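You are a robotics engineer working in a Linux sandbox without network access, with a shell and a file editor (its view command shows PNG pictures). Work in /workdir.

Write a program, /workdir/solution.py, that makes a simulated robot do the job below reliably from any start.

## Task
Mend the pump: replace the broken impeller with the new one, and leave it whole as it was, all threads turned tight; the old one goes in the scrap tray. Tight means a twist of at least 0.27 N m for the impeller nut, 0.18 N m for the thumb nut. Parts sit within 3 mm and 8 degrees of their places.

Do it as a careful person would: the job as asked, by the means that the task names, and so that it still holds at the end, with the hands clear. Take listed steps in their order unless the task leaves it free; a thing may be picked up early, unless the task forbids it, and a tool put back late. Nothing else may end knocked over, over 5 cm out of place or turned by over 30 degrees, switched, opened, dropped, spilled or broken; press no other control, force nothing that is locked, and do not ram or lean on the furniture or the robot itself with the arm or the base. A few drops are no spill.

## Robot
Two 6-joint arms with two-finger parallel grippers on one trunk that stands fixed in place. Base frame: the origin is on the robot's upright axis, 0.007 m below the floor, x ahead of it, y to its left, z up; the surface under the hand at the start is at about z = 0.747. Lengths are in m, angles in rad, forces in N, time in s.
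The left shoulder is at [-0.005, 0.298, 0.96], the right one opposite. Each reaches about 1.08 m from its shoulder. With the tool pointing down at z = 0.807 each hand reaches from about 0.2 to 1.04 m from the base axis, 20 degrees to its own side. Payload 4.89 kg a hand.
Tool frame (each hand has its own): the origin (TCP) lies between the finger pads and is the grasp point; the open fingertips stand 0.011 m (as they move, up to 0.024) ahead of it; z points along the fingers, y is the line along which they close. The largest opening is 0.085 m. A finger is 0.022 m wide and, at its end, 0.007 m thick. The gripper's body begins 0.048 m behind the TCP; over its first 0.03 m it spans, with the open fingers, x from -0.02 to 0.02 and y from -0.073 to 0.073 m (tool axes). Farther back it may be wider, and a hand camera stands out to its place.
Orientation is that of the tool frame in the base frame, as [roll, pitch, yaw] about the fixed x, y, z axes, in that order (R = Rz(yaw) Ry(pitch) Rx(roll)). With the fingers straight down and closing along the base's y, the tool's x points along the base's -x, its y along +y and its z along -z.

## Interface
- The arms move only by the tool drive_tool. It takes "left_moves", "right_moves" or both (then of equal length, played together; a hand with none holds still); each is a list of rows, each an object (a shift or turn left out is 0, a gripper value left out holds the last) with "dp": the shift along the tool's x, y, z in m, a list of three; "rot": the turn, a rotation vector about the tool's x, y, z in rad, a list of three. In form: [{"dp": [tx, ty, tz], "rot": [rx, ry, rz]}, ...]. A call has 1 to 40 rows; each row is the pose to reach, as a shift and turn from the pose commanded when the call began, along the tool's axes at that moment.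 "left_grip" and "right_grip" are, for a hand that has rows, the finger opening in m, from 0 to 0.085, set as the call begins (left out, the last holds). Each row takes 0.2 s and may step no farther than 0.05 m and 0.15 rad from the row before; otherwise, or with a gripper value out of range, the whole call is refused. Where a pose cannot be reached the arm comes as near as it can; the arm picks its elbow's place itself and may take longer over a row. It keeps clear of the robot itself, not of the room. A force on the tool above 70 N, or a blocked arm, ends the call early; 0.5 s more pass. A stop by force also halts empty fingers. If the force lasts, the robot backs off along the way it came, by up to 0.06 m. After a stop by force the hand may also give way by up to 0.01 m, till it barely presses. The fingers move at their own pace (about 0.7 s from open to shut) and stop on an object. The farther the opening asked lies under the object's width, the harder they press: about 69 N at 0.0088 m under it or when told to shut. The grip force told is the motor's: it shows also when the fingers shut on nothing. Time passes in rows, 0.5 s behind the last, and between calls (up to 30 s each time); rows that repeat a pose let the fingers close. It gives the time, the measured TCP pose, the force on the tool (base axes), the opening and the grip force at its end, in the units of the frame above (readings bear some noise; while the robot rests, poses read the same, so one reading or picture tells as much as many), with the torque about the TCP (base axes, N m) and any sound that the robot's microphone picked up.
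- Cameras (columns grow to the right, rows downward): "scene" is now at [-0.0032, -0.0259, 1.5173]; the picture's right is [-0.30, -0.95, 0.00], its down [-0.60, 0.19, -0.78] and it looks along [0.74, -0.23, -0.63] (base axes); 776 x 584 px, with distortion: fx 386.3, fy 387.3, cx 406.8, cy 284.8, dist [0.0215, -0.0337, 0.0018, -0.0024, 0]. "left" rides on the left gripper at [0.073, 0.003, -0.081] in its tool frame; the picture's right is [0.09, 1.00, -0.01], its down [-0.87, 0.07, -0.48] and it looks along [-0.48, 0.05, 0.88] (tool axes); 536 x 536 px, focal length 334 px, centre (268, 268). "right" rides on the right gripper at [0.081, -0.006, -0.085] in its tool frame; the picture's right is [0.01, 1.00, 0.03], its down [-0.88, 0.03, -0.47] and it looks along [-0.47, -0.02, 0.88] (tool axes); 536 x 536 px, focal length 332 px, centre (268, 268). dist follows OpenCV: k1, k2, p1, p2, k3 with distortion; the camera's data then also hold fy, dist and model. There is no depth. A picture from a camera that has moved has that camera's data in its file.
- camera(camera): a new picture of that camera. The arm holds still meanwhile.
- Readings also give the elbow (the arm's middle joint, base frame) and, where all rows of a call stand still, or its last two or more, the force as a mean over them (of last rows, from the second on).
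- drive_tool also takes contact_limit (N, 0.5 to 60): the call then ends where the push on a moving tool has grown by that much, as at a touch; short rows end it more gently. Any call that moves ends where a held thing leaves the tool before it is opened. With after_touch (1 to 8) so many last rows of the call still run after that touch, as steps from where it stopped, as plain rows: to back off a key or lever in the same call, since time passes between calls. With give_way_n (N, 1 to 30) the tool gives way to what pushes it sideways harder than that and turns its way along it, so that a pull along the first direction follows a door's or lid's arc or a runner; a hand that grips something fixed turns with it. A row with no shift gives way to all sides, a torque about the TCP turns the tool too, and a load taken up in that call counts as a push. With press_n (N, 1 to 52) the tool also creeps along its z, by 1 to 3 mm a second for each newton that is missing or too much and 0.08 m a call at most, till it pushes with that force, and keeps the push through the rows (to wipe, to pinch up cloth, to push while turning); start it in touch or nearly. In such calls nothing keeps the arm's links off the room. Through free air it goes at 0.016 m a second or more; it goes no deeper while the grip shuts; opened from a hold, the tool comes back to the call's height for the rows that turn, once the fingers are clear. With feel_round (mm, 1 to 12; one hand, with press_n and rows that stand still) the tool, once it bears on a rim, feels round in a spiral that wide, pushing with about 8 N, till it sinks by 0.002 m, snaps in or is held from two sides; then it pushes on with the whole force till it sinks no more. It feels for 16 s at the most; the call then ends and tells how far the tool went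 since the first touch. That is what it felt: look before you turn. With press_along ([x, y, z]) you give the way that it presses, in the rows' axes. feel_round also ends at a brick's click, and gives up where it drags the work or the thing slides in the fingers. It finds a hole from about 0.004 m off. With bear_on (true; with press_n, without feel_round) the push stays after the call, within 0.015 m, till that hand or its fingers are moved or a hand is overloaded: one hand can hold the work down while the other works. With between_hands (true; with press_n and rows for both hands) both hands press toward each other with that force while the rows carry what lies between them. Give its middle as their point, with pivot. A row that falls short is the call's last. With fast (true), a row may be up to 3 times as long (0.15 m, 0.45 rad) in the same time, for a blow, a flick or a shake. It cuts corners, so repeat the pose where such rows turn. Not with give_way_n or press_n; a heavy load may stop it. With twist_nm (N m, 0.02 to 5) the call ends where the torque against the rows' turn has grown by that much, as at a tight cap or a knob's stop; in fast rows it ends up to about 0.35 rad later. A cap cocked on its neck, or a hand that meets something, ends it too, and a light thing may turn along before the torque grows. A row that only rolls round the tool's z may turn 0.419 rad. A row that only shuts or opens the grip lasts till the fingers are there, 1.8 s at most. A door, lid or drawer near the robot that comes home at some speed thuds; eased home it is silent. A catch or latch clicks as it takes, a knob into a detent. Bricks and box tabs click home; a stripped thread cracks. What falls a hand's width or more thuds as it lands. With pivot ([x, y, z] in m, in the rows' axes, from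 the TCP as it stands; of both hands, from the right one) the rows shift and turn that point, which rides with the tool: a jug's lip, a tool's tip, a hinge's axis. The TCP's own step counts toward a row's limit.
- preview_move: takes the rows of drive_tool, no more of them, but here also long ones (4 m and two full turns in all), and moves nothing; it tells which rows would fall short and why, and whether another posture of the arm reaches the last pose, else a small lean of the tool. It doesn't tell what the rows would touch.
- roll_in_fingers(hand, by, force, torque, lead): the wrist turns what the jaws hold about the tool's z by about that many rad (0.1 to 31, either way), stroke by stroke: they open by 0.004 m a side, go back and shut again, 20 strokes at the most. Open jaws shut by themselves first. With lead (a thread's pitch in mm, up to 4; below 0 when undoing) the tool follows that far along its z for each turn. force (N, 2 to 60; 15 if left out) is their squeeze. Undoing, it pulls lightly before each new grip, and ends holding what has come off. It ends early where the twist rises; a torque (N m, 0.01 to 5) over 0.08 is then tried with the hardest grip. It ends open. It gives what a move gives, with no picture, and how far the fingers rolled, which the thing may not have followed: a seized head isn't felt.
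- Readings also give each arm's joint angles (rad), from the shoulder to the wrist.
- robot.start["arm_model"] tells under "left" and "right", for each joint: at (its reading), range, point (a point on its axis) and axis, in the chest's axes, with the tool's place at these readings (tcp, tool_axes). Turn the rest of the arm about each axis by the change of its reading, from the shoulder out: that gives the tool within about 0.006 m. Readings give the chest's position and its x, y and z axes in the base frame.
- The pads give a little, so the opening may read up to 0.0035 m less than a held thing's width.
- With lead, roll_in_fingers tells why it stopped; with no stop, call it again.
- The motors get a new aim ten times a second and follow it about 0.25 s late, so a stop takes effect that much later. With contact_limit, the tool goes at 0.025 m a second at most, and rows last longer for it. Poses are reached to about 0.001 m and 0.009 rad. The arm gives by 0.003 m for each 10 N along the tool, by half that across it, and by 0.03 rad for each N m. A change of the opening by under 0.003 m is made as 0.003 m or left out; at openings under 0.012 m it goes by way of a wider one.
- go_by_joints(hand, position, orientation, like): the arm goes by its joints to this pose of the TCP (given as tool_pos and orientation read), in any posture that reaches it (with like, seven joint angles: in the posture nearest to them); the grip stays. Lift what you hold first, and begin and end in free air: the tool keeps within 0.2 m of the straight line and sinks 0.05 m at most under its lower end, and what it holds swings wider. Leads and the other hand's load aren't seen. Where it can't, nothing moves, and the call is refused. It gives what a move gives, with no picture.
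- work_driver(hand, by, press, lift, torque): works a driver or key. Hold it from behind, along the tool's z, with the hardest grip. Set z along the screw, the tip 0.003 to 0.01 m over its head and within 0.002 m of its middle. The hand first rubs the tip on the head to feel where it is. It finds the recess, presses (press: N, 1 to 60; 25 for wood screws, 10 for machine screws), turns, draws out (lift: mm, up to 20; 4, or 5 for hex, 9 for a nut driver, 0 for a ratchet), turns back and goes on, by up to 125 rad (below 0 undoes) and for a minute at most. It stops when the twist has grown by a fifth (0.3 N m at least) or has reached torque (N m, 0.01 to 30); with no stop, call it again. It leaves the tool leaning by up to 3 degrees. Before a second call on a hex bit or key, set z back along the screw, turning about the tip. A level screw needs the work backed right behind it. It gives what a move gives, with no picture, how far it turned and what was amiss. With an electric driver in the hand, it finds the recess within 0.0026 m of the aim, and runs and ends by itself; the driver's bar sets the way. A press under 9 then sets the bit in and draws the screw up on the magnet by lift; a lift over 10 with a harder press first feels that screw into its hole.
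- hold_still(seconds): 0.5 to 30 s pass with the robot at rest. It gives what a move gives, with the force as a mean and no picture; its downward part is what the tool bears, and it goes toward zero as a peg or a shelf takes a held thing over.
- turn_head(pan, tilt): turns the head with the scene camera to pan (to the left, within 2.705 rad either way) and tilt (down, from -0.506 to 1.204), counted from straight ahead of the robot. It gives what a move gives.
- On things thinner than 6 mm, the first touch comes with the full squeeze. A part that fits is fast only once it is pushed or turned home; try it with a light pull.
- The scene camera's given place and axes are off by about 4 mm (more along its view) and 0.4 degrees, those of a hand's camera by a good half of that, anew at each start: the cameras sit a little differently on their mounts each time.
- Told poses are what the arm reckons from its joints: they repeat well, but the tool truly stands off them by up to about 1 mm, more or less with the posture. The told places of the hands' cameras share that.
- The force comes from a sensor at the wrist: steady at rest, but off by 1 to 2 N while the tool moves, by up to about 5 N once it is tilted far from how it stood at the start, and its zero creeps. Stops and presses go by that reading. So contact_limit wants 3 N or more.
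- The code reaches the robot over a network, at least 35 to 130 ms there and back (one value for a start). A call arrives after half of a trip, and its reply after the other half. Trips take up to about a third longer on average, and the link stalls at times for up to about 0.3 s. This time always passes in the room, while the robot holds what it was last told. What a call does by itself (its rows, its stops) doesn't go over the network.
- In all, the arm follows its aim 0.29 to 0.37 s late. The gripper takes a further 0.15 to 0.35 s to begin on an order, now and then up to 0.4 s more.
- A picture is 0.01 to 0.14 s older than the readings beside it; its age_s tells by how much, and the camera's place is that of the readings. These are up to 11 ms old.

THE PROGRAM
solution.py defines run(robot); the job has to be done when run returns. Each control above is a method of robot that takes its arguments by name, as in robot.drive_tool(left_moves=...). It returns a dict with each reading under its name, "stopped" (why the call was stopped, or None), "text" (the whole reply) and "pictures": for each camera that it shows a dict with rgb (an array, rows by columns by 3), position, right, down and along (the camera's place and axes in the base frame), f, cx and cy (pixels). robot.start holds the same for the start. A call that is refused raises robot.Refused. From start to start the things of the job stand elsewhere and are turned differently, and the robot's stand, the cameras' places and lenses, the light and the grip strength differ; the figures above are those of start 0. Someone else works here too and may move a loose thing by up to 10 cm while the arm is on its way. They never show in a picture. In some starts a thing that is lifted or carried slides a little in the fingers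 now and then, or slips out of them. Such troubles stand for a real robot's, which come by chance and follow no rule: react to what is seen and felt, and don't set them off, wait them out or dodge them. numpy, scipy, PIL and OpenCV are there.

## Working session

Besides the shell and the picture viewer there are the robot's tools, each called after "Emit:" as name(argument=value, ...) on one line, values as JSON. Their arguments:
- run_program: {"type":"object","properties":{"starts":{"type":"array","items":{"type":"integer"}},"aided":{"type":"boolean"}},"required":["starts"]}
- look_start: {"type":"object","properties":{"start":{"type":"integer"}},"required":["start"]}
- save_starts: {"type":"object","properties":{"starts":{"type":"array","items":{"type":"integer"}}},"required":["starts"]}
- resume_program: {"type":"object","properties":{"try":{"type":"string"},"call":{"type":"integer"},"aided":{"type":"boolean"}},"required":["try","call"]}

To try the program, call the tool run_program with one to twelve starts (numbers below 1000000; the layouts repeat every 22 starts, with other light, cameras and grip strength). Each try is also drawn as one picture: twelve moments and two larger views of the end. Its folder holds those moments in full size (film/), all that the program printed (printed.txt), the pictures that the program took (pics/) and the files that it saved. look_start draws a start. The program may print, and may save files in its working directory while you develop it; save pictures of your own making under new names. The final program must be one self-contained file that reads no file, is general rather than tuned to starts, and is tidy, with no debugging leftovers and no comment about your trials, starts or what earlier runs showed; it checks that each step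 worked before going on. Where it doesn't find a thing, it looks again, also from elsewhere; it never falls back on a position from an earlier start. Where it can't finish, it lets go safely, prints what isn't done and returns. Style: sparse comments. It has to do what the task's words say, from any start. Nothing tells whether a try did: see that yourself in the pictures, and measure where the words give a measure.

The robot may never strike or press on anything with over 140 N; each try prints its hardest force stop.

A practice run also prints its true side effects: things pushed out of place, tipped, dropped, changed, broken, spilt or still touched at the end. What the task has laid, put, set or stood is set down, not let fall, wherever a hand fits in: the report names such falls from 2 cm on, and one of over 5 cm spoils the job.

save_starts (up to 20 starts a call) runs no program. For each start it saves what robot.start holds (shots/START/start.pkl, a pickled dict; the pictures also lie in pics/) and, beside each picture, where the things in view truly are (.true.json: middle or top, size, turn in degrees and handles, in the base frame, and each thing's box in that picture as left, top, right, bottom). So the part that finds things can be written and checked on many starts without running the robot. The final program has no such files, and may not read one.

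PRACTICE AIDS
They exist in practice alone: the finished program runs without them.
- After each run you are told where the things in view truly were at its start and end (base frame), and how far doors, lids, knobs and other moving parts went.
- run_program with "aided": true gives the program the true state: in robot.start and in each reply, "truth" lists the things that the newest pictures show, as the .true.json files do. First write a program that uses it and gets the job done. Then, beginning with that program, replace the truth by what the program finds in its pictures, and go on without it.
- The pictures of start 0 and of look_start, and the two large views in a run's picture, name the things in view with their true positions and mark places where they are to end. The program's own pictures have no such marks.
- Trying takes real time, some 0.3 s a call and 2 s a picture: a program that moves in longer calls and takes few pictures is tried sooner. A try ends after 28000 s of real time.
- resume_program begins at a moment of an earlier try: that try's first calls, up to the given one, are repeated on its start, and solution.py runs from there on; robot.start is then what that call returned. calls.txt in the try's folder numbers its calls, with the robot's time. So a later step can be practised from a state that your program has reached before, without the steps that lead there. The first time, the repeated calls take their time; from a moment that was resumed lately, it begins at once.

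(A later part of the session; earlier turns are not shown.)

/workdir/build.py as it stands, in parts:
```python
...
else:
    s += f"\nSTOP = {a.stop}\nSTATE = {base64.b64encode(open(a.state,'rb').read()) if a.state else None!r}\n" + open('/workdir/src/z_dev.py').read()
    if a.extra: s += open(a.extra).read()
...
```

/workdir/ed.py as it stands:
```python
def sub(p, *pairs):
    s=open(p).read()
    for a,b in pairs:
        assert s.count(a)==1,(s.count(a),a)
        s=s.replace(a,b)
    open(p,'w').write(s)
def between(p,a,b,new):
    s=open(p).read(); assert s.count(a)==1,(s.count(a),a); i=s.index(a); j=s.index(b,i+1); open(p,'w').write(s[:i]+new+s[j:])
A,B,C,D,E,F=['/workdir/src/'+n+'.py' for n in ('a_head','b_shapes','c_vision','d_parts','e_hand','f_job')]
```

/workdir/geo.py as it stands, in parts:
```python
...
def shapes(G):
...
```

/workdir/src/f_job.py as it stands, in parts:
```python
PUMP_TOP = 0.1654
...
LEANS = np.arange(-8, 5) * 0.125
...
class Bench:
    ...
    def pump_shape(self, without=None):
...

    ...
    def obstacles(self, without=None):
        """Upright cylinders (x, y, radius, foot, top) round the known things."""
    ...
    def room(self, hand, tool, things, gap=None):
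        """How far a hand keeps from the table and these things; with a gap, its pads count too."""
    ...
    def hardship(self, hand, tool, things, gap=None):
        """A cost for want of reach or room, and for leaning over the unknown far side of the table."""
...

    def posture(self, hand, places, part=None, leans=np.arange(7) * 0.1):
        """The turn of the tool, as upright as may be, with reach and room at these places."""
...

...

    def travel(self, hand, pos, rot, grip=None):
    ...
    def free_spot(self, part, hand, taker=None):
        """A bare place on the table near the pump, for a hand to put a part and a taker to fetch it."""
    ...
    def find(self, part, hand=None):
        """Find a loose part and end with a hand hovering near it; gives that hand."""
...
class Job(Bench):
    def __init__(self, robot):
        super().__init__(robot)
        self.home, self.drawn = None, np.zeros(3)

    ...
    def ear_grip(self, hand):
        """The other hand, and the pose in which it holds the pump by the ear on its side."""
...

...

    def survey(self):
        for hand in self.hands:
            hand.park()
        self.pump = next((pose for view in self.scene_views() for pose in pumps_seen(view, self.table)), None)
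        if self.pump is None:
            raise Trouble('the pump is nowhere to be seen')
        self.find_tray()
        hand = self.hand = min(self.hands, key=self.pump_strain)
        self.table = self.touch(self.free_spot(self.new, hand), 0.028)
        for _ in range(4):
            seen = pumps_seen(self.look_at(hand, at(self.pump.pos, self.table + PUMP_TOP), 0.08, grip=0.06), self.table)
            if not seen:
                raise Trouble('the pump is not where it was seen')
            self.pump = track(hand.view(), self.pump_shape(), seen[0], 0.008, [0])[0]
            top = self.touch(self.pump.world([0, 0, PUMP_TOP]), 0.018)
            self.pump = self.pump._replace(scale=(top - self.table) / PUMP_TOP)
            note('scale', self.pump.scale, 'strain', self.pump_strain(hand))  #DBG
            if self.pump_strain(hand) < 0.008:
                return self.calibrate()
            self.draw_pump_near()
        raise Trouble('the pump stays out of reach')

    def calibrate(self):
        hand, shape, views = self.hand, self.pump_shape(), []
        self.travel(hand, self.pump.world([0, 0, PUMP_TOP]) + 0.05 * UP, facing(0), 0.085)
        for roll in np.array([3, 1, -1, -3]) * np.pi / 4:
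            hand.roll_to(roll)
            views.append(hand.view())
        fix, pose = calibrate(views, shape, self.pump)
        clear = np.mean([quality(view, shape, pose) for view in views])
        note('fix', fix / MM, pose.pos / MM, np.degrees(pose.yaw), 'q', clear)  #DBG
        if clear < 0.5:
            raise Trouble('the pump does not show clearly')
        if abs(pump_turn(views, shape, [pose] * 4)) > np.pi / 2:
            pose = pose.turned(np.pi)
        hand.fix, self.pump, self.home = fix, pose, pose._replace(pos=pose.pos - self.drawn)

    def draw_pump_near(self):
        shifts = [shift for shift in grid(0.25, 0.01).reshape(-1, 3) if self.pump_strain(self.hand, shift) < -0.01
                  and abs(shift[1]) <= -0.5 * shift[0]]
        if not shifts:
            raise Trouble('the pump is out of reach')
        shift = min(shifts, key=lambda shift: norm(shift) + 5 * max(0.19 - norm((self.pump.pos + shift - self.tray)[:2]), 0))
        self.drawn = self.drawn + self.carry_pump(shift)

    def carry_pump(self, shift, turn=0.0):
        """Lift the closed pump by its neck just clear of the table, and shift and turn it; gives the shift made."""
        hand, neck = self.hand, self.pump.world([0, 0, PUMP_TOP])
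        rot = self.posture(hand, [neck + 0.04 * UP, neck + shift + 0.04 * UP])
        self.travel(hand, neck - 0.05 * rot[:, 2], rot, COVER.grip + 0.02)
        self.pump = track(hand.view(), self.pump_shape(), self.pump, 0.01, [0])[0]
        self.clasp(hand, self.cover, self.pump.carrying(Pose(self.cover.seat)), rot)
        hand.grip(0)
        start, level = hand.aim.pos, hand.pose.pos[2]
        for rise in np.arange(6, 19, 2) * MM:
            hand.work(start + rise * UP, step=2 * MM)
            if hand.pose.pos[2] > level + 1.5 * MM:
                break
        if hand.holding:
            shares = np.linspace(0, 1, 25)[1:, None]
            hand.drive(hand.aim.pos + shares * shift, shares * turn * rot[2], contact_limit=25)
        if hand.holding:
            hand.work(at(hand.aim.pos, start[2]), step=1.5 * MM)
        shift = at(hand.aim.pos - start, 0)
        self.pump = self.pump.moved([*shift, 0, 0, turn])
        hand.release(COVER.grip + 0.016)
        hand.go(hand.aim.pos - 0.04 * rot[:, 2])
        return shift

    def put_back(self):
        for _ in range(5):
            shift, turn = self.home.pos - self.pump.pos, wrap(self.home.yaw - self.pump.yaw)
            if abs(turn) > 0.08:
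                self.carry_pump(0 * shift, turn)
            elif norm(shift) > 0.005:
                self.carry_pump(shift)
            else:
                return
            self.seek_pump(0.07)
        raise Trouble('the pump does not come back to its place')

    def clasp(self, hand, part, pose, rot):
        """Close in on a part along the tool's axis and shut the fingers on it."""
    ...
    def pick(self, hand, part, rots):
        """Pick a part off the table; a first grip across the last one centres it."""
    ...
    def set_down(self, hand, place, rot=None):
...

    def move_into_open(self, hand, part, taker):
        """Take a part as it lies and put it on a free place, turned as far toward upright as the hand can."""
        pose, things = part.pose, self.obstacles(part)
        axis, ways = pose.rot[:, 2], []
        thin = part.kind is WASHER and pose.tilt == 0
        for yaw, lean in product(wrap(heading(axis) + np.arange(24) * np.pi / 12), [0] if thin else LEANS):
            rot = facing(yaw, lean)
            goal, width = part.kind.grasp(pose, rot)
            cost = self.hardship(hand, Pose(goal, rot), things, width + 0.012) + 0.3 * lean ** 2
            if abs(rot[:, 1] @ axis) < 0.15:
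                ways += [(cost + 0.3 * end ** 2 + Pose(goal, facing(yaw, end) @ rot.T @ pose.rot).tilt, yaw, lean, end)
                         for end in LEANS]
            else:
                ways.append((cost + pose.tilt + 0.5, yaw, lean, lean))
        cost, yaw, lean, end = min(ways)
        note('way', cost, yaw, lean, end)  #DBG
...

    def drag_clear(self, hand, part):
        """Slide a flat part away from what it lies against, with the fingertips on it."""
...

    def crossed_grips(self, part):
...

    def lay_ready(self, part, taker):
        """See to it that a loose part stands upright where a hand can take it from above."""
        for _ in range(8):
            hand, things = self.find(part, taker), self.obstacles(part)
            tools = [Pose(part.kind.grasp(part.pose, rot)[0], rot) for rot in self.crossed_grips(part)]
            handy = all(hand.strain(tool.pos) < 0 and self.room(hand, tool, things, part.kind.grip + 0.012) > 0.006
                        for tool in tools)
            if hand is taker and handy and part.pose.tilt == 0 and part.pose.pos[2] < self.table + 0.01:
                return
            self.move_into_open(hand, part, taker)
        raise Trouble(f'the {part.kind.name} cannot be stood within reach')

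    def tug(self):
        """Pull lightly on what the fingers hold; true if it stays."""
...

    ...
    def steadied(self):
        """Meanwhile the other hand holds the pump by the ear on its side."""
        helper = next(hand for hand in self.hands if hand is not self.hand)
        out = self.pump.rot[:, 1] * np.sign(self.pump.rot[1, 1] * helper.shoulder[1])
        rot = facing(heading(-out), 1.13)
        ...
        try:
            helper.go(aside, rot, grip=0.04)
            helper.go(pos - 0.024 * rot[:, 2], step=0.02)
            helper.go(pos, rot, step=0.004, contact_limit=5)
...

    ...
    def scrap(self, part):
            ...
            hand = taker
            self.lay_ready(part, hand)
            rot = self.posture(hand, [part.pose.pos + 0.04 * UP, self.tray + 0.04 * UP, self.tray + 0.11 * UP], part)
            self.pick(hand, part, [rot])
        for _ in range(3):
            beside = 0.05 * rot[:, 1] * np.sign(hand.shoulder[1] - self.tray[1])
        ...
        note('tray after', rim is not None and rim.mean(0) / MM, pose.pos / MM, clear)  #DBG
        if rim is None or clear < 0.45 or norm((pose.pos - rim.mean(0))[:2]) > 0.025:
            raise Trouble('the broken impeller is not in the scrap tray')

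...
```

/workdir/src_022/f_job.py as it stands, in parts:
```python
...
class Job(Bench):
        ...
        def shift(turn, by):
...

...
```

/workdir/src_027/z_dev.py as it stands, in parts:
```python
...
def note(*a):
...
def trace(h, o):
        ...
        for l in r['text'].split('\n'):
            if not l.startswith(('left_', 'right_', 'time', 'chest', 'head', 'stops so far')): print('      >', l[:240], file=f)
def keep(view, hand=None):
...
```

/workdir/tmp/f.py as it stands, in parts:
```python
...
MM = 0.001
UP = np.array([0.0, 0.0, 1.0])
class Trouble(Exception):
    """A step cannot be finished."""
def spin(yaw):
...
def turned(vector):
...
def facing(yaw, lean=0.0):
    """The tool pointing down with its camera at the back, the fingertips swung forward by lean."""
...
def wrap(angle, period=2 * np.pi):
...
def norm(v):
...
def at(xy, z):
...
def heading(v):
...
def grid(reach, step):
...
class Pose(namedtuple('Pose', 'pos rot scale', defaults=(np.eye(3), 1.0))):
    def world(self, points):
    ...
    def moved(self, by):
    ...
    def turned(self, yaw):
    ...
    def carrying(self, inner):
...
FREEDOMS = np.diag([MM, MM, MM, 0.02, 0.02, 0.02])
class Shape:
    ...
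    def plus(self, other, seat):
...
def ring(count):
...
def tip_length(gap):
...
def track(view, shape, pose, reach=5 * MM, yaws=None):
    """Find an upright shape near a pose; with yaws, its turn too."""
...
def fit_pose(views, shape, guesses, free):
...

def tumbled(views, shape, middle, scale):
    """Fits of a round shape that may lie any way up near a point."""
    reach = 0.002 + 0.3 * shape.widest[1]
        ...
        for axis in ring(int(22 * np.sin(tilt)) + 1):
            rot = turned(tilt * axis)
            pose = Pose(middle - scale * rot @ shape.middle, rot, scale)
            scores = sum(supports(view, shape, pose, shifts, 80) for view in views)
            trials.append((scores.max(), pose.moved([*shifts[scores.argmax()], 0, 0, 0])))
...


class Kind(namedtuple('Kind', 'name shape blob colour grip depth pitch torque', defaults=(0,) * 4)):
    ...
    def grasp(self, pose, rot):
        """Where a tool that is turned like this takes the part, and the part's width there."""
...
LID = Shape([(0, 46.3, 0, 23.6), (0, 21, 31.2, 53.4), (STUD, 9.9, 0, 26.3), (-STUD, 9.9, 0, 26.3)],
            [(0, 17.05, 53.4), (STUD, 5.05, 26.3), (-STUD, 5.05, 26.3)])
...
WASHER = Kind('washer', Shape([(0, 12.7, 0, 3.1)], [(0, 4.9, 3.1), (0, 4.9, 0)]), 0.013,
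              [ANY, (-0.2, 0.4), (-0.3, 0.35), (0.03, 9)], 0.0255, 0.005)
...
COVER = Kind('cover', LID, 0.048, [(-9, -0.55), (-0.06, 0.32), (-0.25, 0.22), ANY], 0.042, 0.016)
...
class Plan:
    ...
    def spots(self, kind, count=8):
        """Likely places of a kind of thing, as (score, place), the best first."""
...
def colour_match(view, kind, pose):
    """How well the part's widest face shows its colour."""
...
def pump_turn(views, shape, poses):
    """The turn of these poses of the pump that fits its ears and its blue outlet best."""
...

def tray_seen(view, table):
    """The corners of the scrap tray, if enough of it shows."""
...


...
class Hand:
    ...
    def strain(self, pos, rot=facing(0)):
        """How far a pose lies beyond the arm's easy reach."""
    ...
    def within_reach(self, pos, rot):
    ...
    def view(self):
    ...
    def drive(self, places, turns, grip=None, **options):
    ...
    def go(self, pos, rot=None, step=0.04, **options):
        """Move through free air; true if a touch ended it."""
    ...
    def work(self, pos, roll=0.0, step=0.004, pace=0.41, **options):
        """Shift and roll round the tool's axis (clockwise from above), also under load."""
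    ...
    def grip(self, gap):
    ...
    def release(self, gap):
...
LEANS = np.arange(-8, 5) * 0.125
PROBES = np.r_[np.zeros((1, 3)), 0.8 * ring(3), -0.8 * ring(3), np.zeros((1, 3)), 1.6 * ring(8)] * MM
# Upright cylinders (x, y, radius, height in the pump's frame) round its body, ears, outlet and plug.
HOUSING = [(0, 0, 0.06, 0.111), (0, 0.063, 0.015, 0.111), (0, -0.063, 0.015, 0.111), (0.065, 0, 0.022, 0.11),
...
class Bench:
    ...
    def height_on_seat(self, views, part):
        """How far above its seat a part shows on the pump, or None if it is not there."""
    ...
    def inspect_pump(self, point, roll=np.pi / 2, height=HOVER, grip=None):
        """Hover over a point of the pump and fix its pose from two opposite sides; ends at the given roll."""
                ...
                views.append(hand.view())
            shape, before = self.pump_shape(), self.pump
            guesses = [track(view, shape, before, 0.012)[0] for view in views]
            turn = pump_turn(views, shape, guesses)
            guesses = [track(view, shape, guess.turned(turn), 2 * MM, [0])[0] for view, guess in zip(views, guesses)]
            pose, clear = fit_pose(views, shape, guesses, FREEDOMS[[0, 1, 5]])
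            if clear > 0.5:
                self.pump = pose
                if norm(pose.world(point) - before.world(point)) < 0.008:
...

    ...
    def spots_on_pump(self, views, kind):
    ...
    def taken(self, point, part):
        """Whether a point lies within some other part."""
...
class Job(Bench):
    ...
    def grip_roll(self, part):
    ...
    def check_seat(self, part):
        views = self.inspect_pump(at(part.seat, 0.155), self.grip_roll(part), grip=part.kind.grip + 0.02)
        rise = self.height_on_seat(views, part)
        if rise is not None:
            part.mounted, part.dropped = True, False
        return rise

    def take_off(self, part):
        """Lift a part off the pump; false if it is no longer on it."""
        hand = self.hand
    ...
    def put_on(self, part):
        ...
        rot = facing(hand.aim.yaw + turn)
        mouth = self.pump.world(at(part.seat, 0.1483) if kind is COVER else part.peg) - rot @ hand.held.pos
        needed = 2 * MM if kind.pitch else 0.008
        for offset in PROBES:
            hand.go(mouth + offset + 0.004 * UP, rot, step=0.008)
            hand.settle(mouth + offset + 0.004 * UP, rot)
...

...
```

View /workdir/shots/20/pics/000_scene.png

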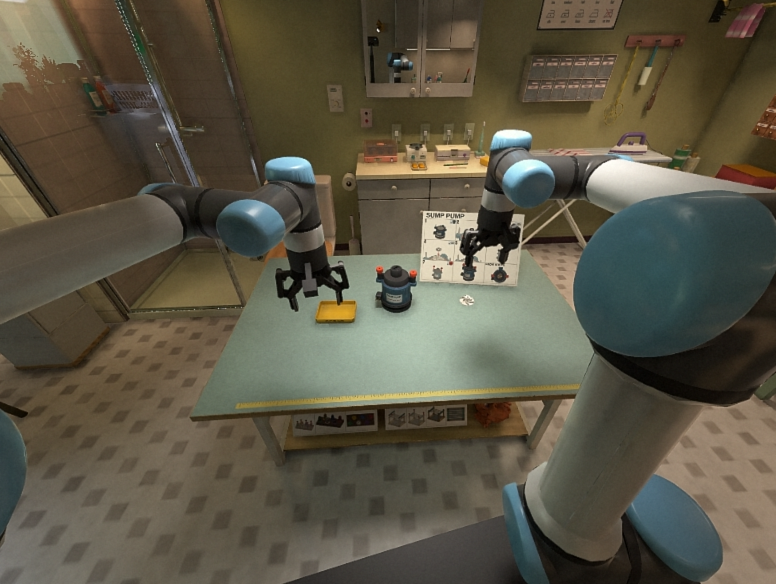

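```bash
cd /workdir; grep -n "ear_grip" src/f_job.py; n=$(grep -n "HITCH.*washer" runs/027_start62/log.txt | head -1 | cut -d: -f1); sed -n "$((n-22)),$((n+2))p" runs/027_start62/log.txt | grep -v "joints allow" | cut -c1-220; ls runs/027_start45; cat runs/027_start45/printed.txt | head -30
```

```text
335:    def ear_grip(self, hand):
# view 347 right
# pump [707.6,-57.5,739.0] 7.03 moved [0.142,0.243,0.000] q 0.783 [[-0.118,-0.049],[0.082,-0.032]]
# seat new impeller rise -0.500 q 0.783 col 0.972 0.524
# === DONE 8 fit the new impeller call 347 910s
348 912s t=582.2 look_at.travel.go r p=[0.5516,-0.0089,0.9342] e=[-1,-3,-2] z=[0,4] roll=0.48 F=[0.4,-0.1,-0.4] Tz=0.01 g=0.0559 gf=0.1
349 913s t=583.7 look_at.travel.go r p=[0.5516,-0.0091,0.8017] e=[-1,-5,-4] z=[2,0] roll=0.48 F=[0.2,0.3,1.0] Tz=0.01 g=0.0559 gf=0.2
# view 350 right
351 914s t=584.8 find.look_twice.go r p=[0.5519,-0.0585,0.8219] e=[2,4,0] z=[5,2] roll=0.41 F=[0.5,0.4,-0.4] Tz=0.0 g=0.0559 gf=0.0
# view 352 right
#   cand washer [[0,90,86],[0,90,86],[0,15,0],[0,68,0],[0,52,0]] [551.5,-8.94,739.3] [0.000,0.000,1.000]
353 917s t=587.1 pick.clasp.go r p=[0.552,-0.0093,0.7723] e=[2,-4,4] z=[-3,-3] roll=1.27 F=[0.1,-0.1,0.7] Tz=0.01 g=0.0328 gf=0.1
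354 918s t=588.0 clasp.settle.go r p=[0.5519,-0.009,0.7719] e=[1,-1,0] z=[-3,0] roll=1.27 F=[0.4,0.0,0.5] Tz=0.0 g=0.0328 gf=0.1
355 920s t=590.6 pick.clasp.go r p=[0.5522,-0.0088,0.7626] e=[4,1,0] z=[-1,-1] roll=1.27 F=[0.2,-0.2,1.3] Tz=0.03 g=0.0328 gf=0.0
      > stopped in row 10 (right hand): the force on the tool changed by as much as was asked; the commanded pose now lies on the row's line, as far along as the tool got
356 921s t=591.8 clasp.grip.work r p=[0.5523,-0.0085,0.7633] e=[5,4,7] z=[0,0] roll=1.27 F=[0.9,0.7,2.8] Tz=0.04 g=0.0169 gf=0.5
# HITCH the fingers missed the washer
357 922s t=593.1 let_go.withdraw.go r p=[0.5515,-0.009,0.7924] e=[-3,-1,-2] z=[-1,-1] roll=1.27 F=[-0.1,0.0,-0.2] Tz=0.01 g=0.0169 gf=0.1
calls.txt
film
film.png
log.txt
pics
printed.txt
solution.py
state1.pkl
state2.pkl
state3.pkl
state4.pkl
state5.pkl
state6.pkl
v0003.pkl
v0004.pkl
v0005.pkl
v0013.pkl
v0014.pkl
v0020.pkl
v0037.pkl
v0038.pkl
v0045.pkl
v0047.pkl
v0049.pkl
v0051.pkl
v0053.pkl
v0055.pkl
v0090.pkl
v0103.pkl
v0105.pkl
v0148.pkl
v0161.pkl
v0163.pkl
v0172.pkl
v0183.pkl
v0185.pkl
v0237.pkl
v0250.pkl
v0252.pkl
v0258.pkl
v0269.pkl
v0271.pkl
v0278.pkl
v0290.pkl
v0292.pkl
v0306.pkl
v0308.pkl
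v0312.pkl
v0314.pkl
v0317.pkl
v0319.pkl
v0328.pkl
v0337.pkl
v0339.pkl
v0341.pkl
v0343.pkl
v0352.pkl
v0360.pkl
v0362.pkl
v0366.pkl
v0368.pkl
v0370.pkl
v0372.pkl
v0375.pkl
v0377.pkl
v0379.pkl
v0383.pkl
v0385.pkl
v0387.pkl
v0389.pkl
v0391.pkl
v0395.pkl
v0397.pkl
v0399.pkl
v0403.pkl
v0405.pkl
v0408.pkl
v0410.pkl
v0412.pkl
v0414.pkl
v0416.pkl
v0418.pkl
v0420.pkl
v0422.pkl
v0425.pkl
v0427.pkl
v0431.pkl
v0433.pkl
v0437.pkl
v0439.pkl
v0441.pkl
v0443.pkl
v0446.pkl
v0448.pkl
v0450.pkl
v0452.pkl
v0454.pkl
v0458.pkl
v0460.pkl
v0462.pkl
v0464.pkl
v0466.pkl
v0470.pkl
v0472.pkl
v0474.pkl
v0478.pkl
v0480.pkl
v0483.pkl
v0485.pkl
v0487.pkl
v0489.pkl
v0491.pkl
v0493.pkl
v0495.pkl
v0497.pkl
v0500.pkl
v0502.pkl
v0506.pkl
v0508.pkl
v0512.pkl
v0514.pkl
v0516.pkl
v0518.pkl
v0521.pkl
v0523.pkl
v0525.pkl
v0527.pkl
v0529.pkl
v0533.pkl
v0535.pkl
v0537.pkl
v0539.pkl
v0541.pkl
v0545.pkl
v0547.pkl
v0549.pkl
v0553.pkl
v0555.pkl
v0558.pkl
v0560.pkl
v0562.pkl
v0564.pkl
v0566.pkl
v0568.pkl
v0570.pkl
v0572.pkl
v0575.pkl
v0577.pkl
Hitch: the broken impeller slipped out of the fingers.
Hitch: the broken impeller slipped out of the fingers.
Hitch: the broken impeller is nowhere to be seen.
Hitch: the broken impeller is nowhere to be seen.
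Hitch: the broken impeller is nowhere to be seen.
Not done: put the broken impeller in the scrap tray; fit the new impeller; fit the washer; fit the impeller nut; fit the cover; fit the thumb nut; fit the thumb nut; leave the pump where it stood.
```

```bash
cd /workdir && n=$(grep -n "HITCH.*washer" runs/027_start62/log.txt | head -1 | cut -d: -f1); sed -n "$((n+1)),$((n+26))p" runs/027_start62/log.txt | grep -v "joints allow" | cut -c1-190
```

```text
357 922s t=593.1 let_go.withdraw.go r p=[0.5515,-0.009,0.7924] e=[-3,-1,-2] z=[-1,-1] roll=1.27 F=[-0.1,0.0,-0.2] Tz=0.01 g=0.0169 gf=0.1
358 923s t=594.5 look_at.travel.go r p=[0.5512,-0.0091,0.9344] e=[-4,-1,1] z=[-1,-1] roll=1.27 F=[0.5,-0.3,0.1] Tz=0.01 g=0.0169 gf=0.0
359 924s t=596.4 look_at.travel.go r p=[0.5514,-0.009,0.9345] e=[-4,-1,2] z=[0,-2] roll=0.49 F=[0.3,0.1,0.6] Tz=0.0 g=0.0559 gf=0.1
360 925s t=597.9 look_at.travel.go r p=[0.5522,-0.0087,0.8016] e=[4,2,-5] z=[0,-2] roll=0.49 F=[0.1,0.2,0.6] Tz=0.0 g=0.0559 gf=0.1
# view 361 right
362 927s t=599.0 find.look_twice.go r p=[0.5524,-0.0584,0.8218] e=[5,4,-1] z=[0,2] roll=0.41 F=[0.0,0.5,0.2] Tz=0.0 g=0.0559 gf=0.2
# view 363 right
#   cand washer [[0,86,61],[0,19,0],[0,21,0],[0,45,0],[0,50,0]] [593.0,74.6,737.0] [0.000,0.000,1.000]
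364 929s t=600.8 look_at.travel.go r p=[0.5519,-0.0586,0.9343] e=[-2,0,0] z=[2,-2] roll=0.41 F=[0.2,0.6,0.1] Tz=0.02 g=0.0559 gf=0.0
365 930s t=602.2 look_at.travel.go r p=[0.5909,0.0736,0.9346] e=[-5,1,3] z=[-4,-3] roll=0.56 F=[0.2,0.0,0.1] Tz=0.01 g=0.0559 gf=0.1
366 931s t=603.9 look_at.travel.go r p=[0.5919,0.0729,0.8019] e=[5,-6,0] z=[4,0] roll=0.56 F=[0.4,-0.2,0.7] Tz=-0.01 g=0.0559 gf=0.1
# view 367 right
368 933s t=605.0 find.look_twice.go r p=[0.5914,0.0231,0.8214] e=[-1,-1,-5] z=[7,4] roll=0.50 F=[0.7,0.5,0.0] Tz=0.01 g=0.0559 gf=0.0
# view 369 right
#   cand washer [[0,88,83],[0,88,83],[0,40,0],[0,10,0],[0,28,0]] [590.5,73.0,739.5] [0.000,0.000,1.000]
370 935s t=607.4 pick.clasp.go r p=[0.5903,0.0734,0.7719] e=[-5,4,0] z=[-1,0] roll=1.35 F=[0.4,0.4,1.1] Tz=0.02 g=0.0328 gf=0.1
```

```bash
cd /workdir && python3 - <<'E'
from ed import *
between(F,"    def ear_grip(self, hand):","    def survey(self):",'''    def ear_grip(self, hand, pump):
        """The other hand, and the pose in which it holds the pump by the ear on its side."""
        helper = next(other for other in self.hands if other is not hand)
        out = pump.rot[:, 1] * np.sign(pump.rot[1, 1] * helper.shoulder[1])
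        rot = facing(heading(-out), 1.13)
        return helper, Pose(pump.pos + pump.scale * at(0.0615 * out, 0.106) - tip_length(0.024) * rot[:, 2], rot)

    def pump_strain(self, hand, pump):
        helper, hold = self.ear_grip(hand, pump)
        return max(helper.strain(hold.pos, hold.rot) - 0.012,
                   *(hand.strain(pump.world(part.seat) + 0.07 * UP) for part in self.thumbs))

''')
sub(F,
("hand = self.hand = min(self.hands, key=self.pump_strain)","hand = self.hand = min(self.hands, key=lambda hand: self.pump_strain(hand, self.pump))"),
("'strain', self.pump_strain(hand))","'strain', self.pump_strain(hand, self.pump))"),
("if self.pump_strain(hand) < 0.008:","if self.pump_strain(hand, self.pump) < 0.008:"),
("self.home, self.drawn = None, np.zeros(3)","self.home, self.drawn = None, np.zeros(6)"),
("fix, pose, pose._replace(pos=pose.pos - self.drawn)","fix, pose, pose.moved(-self.drawn)"),
)
between(F,"    def draw_pump_near(self):","    def put_back(self):",'''    def draw_pump_near(self):
        def cost(move):
            crowding = max(0.19 - norm((self.pump.moved(move).pos - self.tray)[:2]), 0)
            return norm(move[:3]) + 0.05 * bool(move[5]) + 5 * crowding

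        moves = [np.r_[shift, 0, 0, turn] for shift in grid(0.25, 0.01).reshape(-1, 3)
                 for turn in (0, -wrap(self.pump.yaw, np.pi)) if abs(shift[1]) <= -0.5 * shift[0]]
        moves = [move for move in moves if self.pump_strain(self.hand, self.pump.moved(move)) < -0.01]
        if not moves:
            raise Trouble('the pump is out of reach')
        move = min(moves, key=cost)
        self.drawn = self.drawn + self.carry_pump(move[:3], move[5])

    def carry_pump(self, shift, turn=0.0):
        """Lift the closed pump by its neck just clear of the table, and shift and turn it; gives the move made."""
        hand, neck = self.hand, self.pump.world([0, 0, PUMP_TOP])
        rot = self.posture(hand, [neck + 0.04 * UP, neck + shift + 0.04 * UP])
        self.travel(hand, neck - 0.05 * rot[:, 2], rot, COVER.grip + 0.02)
        self.pump = track(hand.view(), self.pump_shape(), self.pump, 0.01, [0])[0]
        self.clasp(hand, self.cover, self.pump.carrying(Pose(self.cover.seat)), rot)
        hand.grip(0)
        start, level = hand.aim, hand.pose.pos[2]
        for rise in np.arange(6, 19, 2) * MM:
            hand.work(start.pos + rise * UP, step=2 * MM)
            if hand.pose.pos[2] > level + 1.5 * MM:
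                break
        if hand.holding:
            shares = np.linspace(0, 1, 25)[1:, None]
            hand.drive(hand.aim.pos + shares * shift, shares * turn * rot[2], contact_limit=25)
        if hand.holding:
            hand.work(at(hand.aim.pos, start.pos[2]), step=1.5 * MM)
        move = np.r_[at(hand.aim.pos - start.pos, 0), 0, 0, wrap(hand.aim.yaw - start.yaw)]
        self.pump = self.pump.moved(move)
        hand.release(COVER.grip + 0.016)
        hand.go(hand.aim.pos - 0.04 * hand.aim.rot[:, 2])
        return move

''')
between(F,"        helper = next(hand for hand in self.hands if hand is not self.hand)\n","        try:\n            helper.go(aside",'''        helper, (pos, rot, _) = self.ear_grip(self.hand, self.pump)
        aside = helper.within_reach(pos + at(-0.11 * rot[:, 2], 0.06), rot)
''')
# taking a part as it lies
between(F,"    def move_into_open(self, hand, part, taker):","    def drag_clear(self, hand, part):",'''    def way_to_take(self, hand, part, end_leans):
        """The cost and the turn of the tool for taking a part as it lies, and the lean that then rights it best."""
        pose, things = part.pose, self.obstacles(part)
        axis, ways = pose.rot[:, 2], []
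        leans = [0] if part.kind is WASHER and pose.tilt == 0 else LEANS
        for yaw, lean in product(wrap(heading(axis) + np.arange(24) * np.pi / 12), leans):
            rot = facing(yaw, lean)
            goal, width = part.kind.grasp(pose, rot)
            cost = self.hardship(hand, Pose(goal, rot), things, width + 0.012) + 0.3 * lean ** 2
            square = abs(rot[:, 1] @ axis) < 0.15
            ways.append((cost + pose.tilt + (0.3 * lean ** 2 if square else 0.5), yaw, lean, lean))
            ways += [(cost + 0.3 * end ** 2 + Pose(goal, facing(yaw, end) @ rot.T @ pose.rot).tilt, yaw, lean, end)
                     for end in end_leans if square]
        cost, yaw, lean, end = min(ways)
        note('way', cost, yaw, lean, end)  #DBG
        return cost, facing(yaw, lean), end

    def take_as_it_lies(self, hand, part, rot):
        self.travel(hand, part.kind.grasp(part.pose, rot)[0] + at(-0.05 * rot[:, 2], 0.05), rot, part.kind.grip + 0.012)
        self.pick(hand, part, [rot])

    def move_into_open(self, hand, part, taker):
        """Put a part on a free place, turned as far toward upright as the hand can."""
        pose, (cost, rot, end) = part.pose, self.way_to_take(hand, part, LEANS)
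        if part.kind is WASHER and pose.tilt == 0 and cost > 0.3 and pose.pos[2] < self.table + 0.01:
            return self.drag_clear(hand, part)
        self.take_as_it_lies(hand, part, rot)
        place = self.free_spot(part, hand, taker)
        self.set_down(hand, place, self.posture(hand, [place + 0.025 * UP], part, [end]))
        part.dropped = pose.tilt > 0

''')
sub(F,
("""        \"\"\"See to it that a loose part stands upright where a hand can take it from above.\"\"\"
""","""        \"\"\"See to it that a hand can take a loose part; all but the broken one have to stand upright in the open.\"\"\"
"""),
("""            if hand is taker and handy and part.pose.tilt == 0 and part.pose.pos[2] < self.table + 0.01:
                return
""","""            if hand is taker and (part is self.old or handy and not part.dropped):
                return
"""),
("""            self.lay_ready(part, hand)
            rot = self.posture(hand, [part.pose.pos + 0.04 * UP, self.tray + 0.04 * UP, self.tray + 0.11 * UP], part)
            self.pick(hand, part, [rot])
""","""            in_open = self.lay_ready(part, hand)
            rot = self.posture(hand, [part.pose.pos + 0.04 * UP, self.tray + 0.04 * UP, self.tray + 0.11 * UP], part)
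            self.take_as_it_lies(hand, part, rot if in_open else self.way_to_take(hand, part, [])[1])
"""),
("""        if rim is None or clear < 0.45 or norm((pose.pos - rim.mean(0))[:2]) > 0.025:
""","""        shows = max(clear, colour_match(view, part.kind, pose)) > 0.45
        if rim is None or not shows or norm((pose.pos - rim.mean(0))[:2]) > 0.03:
"""),
)
between(F,"    def lay_ready(self, part, taker):","    def tug(self):",'''    def lay_ready(self, part, taker):
        """Bring a loose part within a hand's reach; true if it stands upright in the open, as all but scrap has to."""
        for _ in range(8):
            hand, things = self.find(part, taker), self.obstacles(part)
            tools = [Pose(part.kind.grasp(part.pose, rot)[0], rot) for rot in self.crossed_grips(part)]
            in_open = not part.dropped and all(
                hand.strain(tool.pos) < 0 and self.room(hand, tool, things, part.kind.grip + 0.012) > 0.006 for tool in tools)
            if hand is taker and (in_open or part is self.old):
                return in_open
            self.move_into_open(hand, part, taker)
        raise Trouble(f'the {part.kind.name} cannot be stood within reach')

''')
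E
sed -n 252,266p src/f_job.py | cut -c1-200
```

```text
            high = [place for place in self.spots_on_pump(views, kind) if part.dropped and not self.taken(place, part)]
            fits += [fit for place in spots[:2] + high[:2] for fit in tumbled(views, shape, place, self.pump.scale)]
        pose, _ = best = max(fits, key=evidence)
        _LAST['fits'] = [(f, evidence(f)) for f in fits]  #DBG
        note('  cand', kind.name, [(round(np.degrees(f[0].tilt)), round(100 * f[1]), round(evidence(f))) for f in sorted(fits, key=evidence)[::-1][:5]], shape.foot(pose) / MM, pose.rot[:, 2])  #DBG
        if not evidence(best):
            return None
        if pose.tilt < 0.2 or kind is WASHER and pose.tilt > np.pi / 2:
            rot = spin(pose.yaw) if np.sin(pose.tilt) < 0.2 else pose.rot @ facing(0)
            pose = Pose(pose.world(shape.middle) - pose.scale * rot @ shape.middle, rot, pose.scale)
        lift, ray = shape.foot(pose)[2] - self.table, pose.pos - views[0].pos
        return pose._replace(pos=pose.pos - lift * ray / ray[2]) if lift < 0.014 else pose

    def places_to_look(self, part):
        if part.pose:
```

```bash
cd /workdir && python3 - <<'E'
from ed import *
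sub(F,
("PROBES = np.r_[np.zeros((1, 3)), 0.8 * ring(3), -0.8 * ring(3), np.zeros((1, 3)), 1.6 * ring(8)] * MM\n",
 "PROBES = sorted(grid(1.6 * MM, 0.8 * MM).reshape(-1, 3), key=lambda offset: norm(offset * [1, 1.5, 0]))[:17]\n"),
("""        mouth = self.pump.world(at(part.seat, 0.1483) if kind is COVER else part.peg) - rot @ hand.held.pos
""","""        held = (hand.held.pos + seen.pos) / 2
        mouth = self.pump.world(at(part.seat, 0.1483) if kind is COVER else part.peg) - rot @ held
"""),
("        for offset in PROBES:\n","        for offset in PROBES @ rot.T:\n"),
("""            shape, before = self.pump_shape(), self.pump
            guesses = [track(view, shape, before, 0.012)[0] for view in views]
            turn = pump_turn(views, shape, guesses)
            guesses = [track(view, shape, guess.turned(turn), 2 * MM, [0])[0] for view, guess in zip(views, guesses)]
            pose, clear = fit_pose(views, shape, guesses, FREEDOMS[[0, 1, 5]])
            note('pump', pose.pos / MM, np.degrees(pose.yaw), 'moved', (pose.pos - before.pos) / MM, 'q', clear, [(g.pos - pose.pos)[:2] / MM for g in guesses])  #DBG
""","""            shapes, before = [self.pump_shape()], self.pump
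            if self.cover.dropped and hand.load is not self.cover:
                shapes.append(shapes[0].plus(LID, self.cover.seat))
            pose, clear = max((fit_pump(views, shape, before) for shape in shapes), key=lambda fit: fit[1])
            note('pump', pose.pos / MM, np.degrees(pose.yaw), 'moved', (pose.pos - before.pos) / MM, 'q', clear)  #DBG
"""),
("""        views = self.inspect_pump(at(part.seat, 0.155), self.grip_roll(part), grip=part.kind.grip + 0.02)
        rise = self.height_on_seat(views, part)
""","""        try:
            views = self.inspect_pump(at(part.seat, 0.155), self.grip_roll(part), grip=part.kind.grip + 0.02)
        except Trouble:
            if part.mounted:
                raise
            return None
        rise = self.height_on_seat(views, part)
"""),
("""            high = [place for place in self.spots_on_pump(views, kind) if part.dropped and not self.taken(place, part)]
            fits += [fit for place in spots[:2] + high[:2] for fit in tumbled(views, shape, place, self.pump.scale)]
""","""            high = [place for place in self.spots_on_pump(views, kind) if part.dropped and not self.taken(place, part)]
            if part.dropped and kind is COVER:
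                high = [self.pump.world(height * UP) for height in (0.15, 0.17)]
            upright = Pose(np.zeros(3), spin(part.pose.yaw if part.pose else 0), self.pump.scale)
            fits += [fit for place in spots[:2] + high[:2] for fit in tumbled(views, shape, upright, place)]
"""),
)
sub(C,
('''def tumbled(views, shape, middle, scale):
    """Fits of a round shape that may lie any way up near a point."""''','''def tumbled(views, shape, upright, middle):
    """Fits of a shape that may have tipped any way from an upright pose, near a point."""'''),
("""            rot = turned(tilt * axis)
            pose = Pose(middle - scale * rot @ shape.middle, rot, scale)
""","""            pose = upright.moved([0, 0, 0, *tilt * axis])
            pose = pose.moved([*middle - pose.world(shape.middle), 0, 0, 0])
"""))
sub(D,
('''def tray_seen(view, table):''','''def fit_pump(views, shape, pose):
    guesses = [track(view, shape, pose, 0.012)[0] for view in views]
    turn = pump_turn(views, shape, guesses)
    guesses = [track(view, shape, guess.turned(turn), 2 * MM, [0])[0] for view, guess in zip(views, guesses)]
    return fit_pose(views, shape, guesses, FREEDOMS[[0, 1, 5]])


def tray_seen(view, table):'''))
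sub('/workdir/src/z_dev.py',("'stops so far')):","'stops so far')) and 'joints allow' not in l:"))
E
python3 build.py --final --out tmp/f.py && python3 chk.py tmp/f.py | grep -v 'unused local'; cat x5.py; awk 'length>120' tmp/f.py | wc -l
```

```text
1522 lines
unused globals {'run', 'side'}
unused methods/attrs set()
unknown self attrs {'pitch', '_replace', 'colour', 'scale', 'name', 'depth', 'shape', 'blob'}
long 1262 126

def _drop(job, part, where, rot):
    hand = job.hand
    job.lay_ready(part, hand); job.pick(hand, part, [facing(0)])
    job.travel(hand, where() , rot)
    part.pose, part.dropped = hand.pose.carrying(hand.held), True
    hand.release(hand.gap + 0.02); hand.go(hand.aim.pos + 0.03 * UP)
def _true(part):
    return [(t['centre'], t['tilt']) for t in _LAST.get('truth') or [] if part.kind.name in t['name']]
def run(robot):
  try:
    job = restore(Job(_Spy(robot)))
    steps = job.steps()[getattr(job, 'done', 0):]
    while len(job.steps()) - len(steps) < UPTO and job.persist(*steps[0][1:]):
        steps.pop(0); checkpoint(job, steps)
    rng = np.random.default_rng(int(job.table * 1e7))
    for part, where, rot in scenarios(job, rng):
        if getattr(part, 'lost', False): continue
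        note('@@ DROP', part.kind.name, _N['call'])
        if job.persist(_drop, (job, part, where, rot)):
            note('@@ let go', _N['call'], (job.hand.aim.pos - job.pump.pos) / MM)
            _pickle.dump(dict(_state(job), call=_N['call']), open(f'drop{_N["call"]}.pkl', 'wb'))
            for k in range(3):
                try:
                    if job.check_seat(part) is not None: job.remove(part)
                    job.lay_ready(part, job.hand); note('@@ READY', _N['call'], _true(part)); break
                except (Trouble, robot.Refused) as t:
                    note('HITCH', str(t)); job.let_go()
                    if 'nowhere' in str(t): part.lost = True; break
            else: part.lost = True
        else: part.lost = True
  except Exception:
    note(_tb.format_exc()); raise
UPTO = 8
def scenarios(job, rng):
    for part, h in ((job.thumbs[0], 0.055), (job.nut, 0.055)):
        yield part, (lambda: job.free_spot(part, job.hand) + h * UP), facing(1.5 * np.sign(job.hand.shoulder[1]), -1.1)
    for part, r in ((job.washer, 0.02), (job.nut, 0.025), (job.thumbs[1], 0.05), (job.washer, 0.045), (job.nut, 0.055), (job.washer, 0.075)):
        yield part, (lambda: job.pump.pos + spin(rng.uniform(1, 5.3)) @ [r * rng.uniform(0.8, 1.2), 0, 0.2]), facing(rng.uniform(-1, 1), rng.uniform(0, 0.08))
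12
```

```bash
cd /workdir && python3 build.py && cp -r src src_028
```

```text
1605 lines
```

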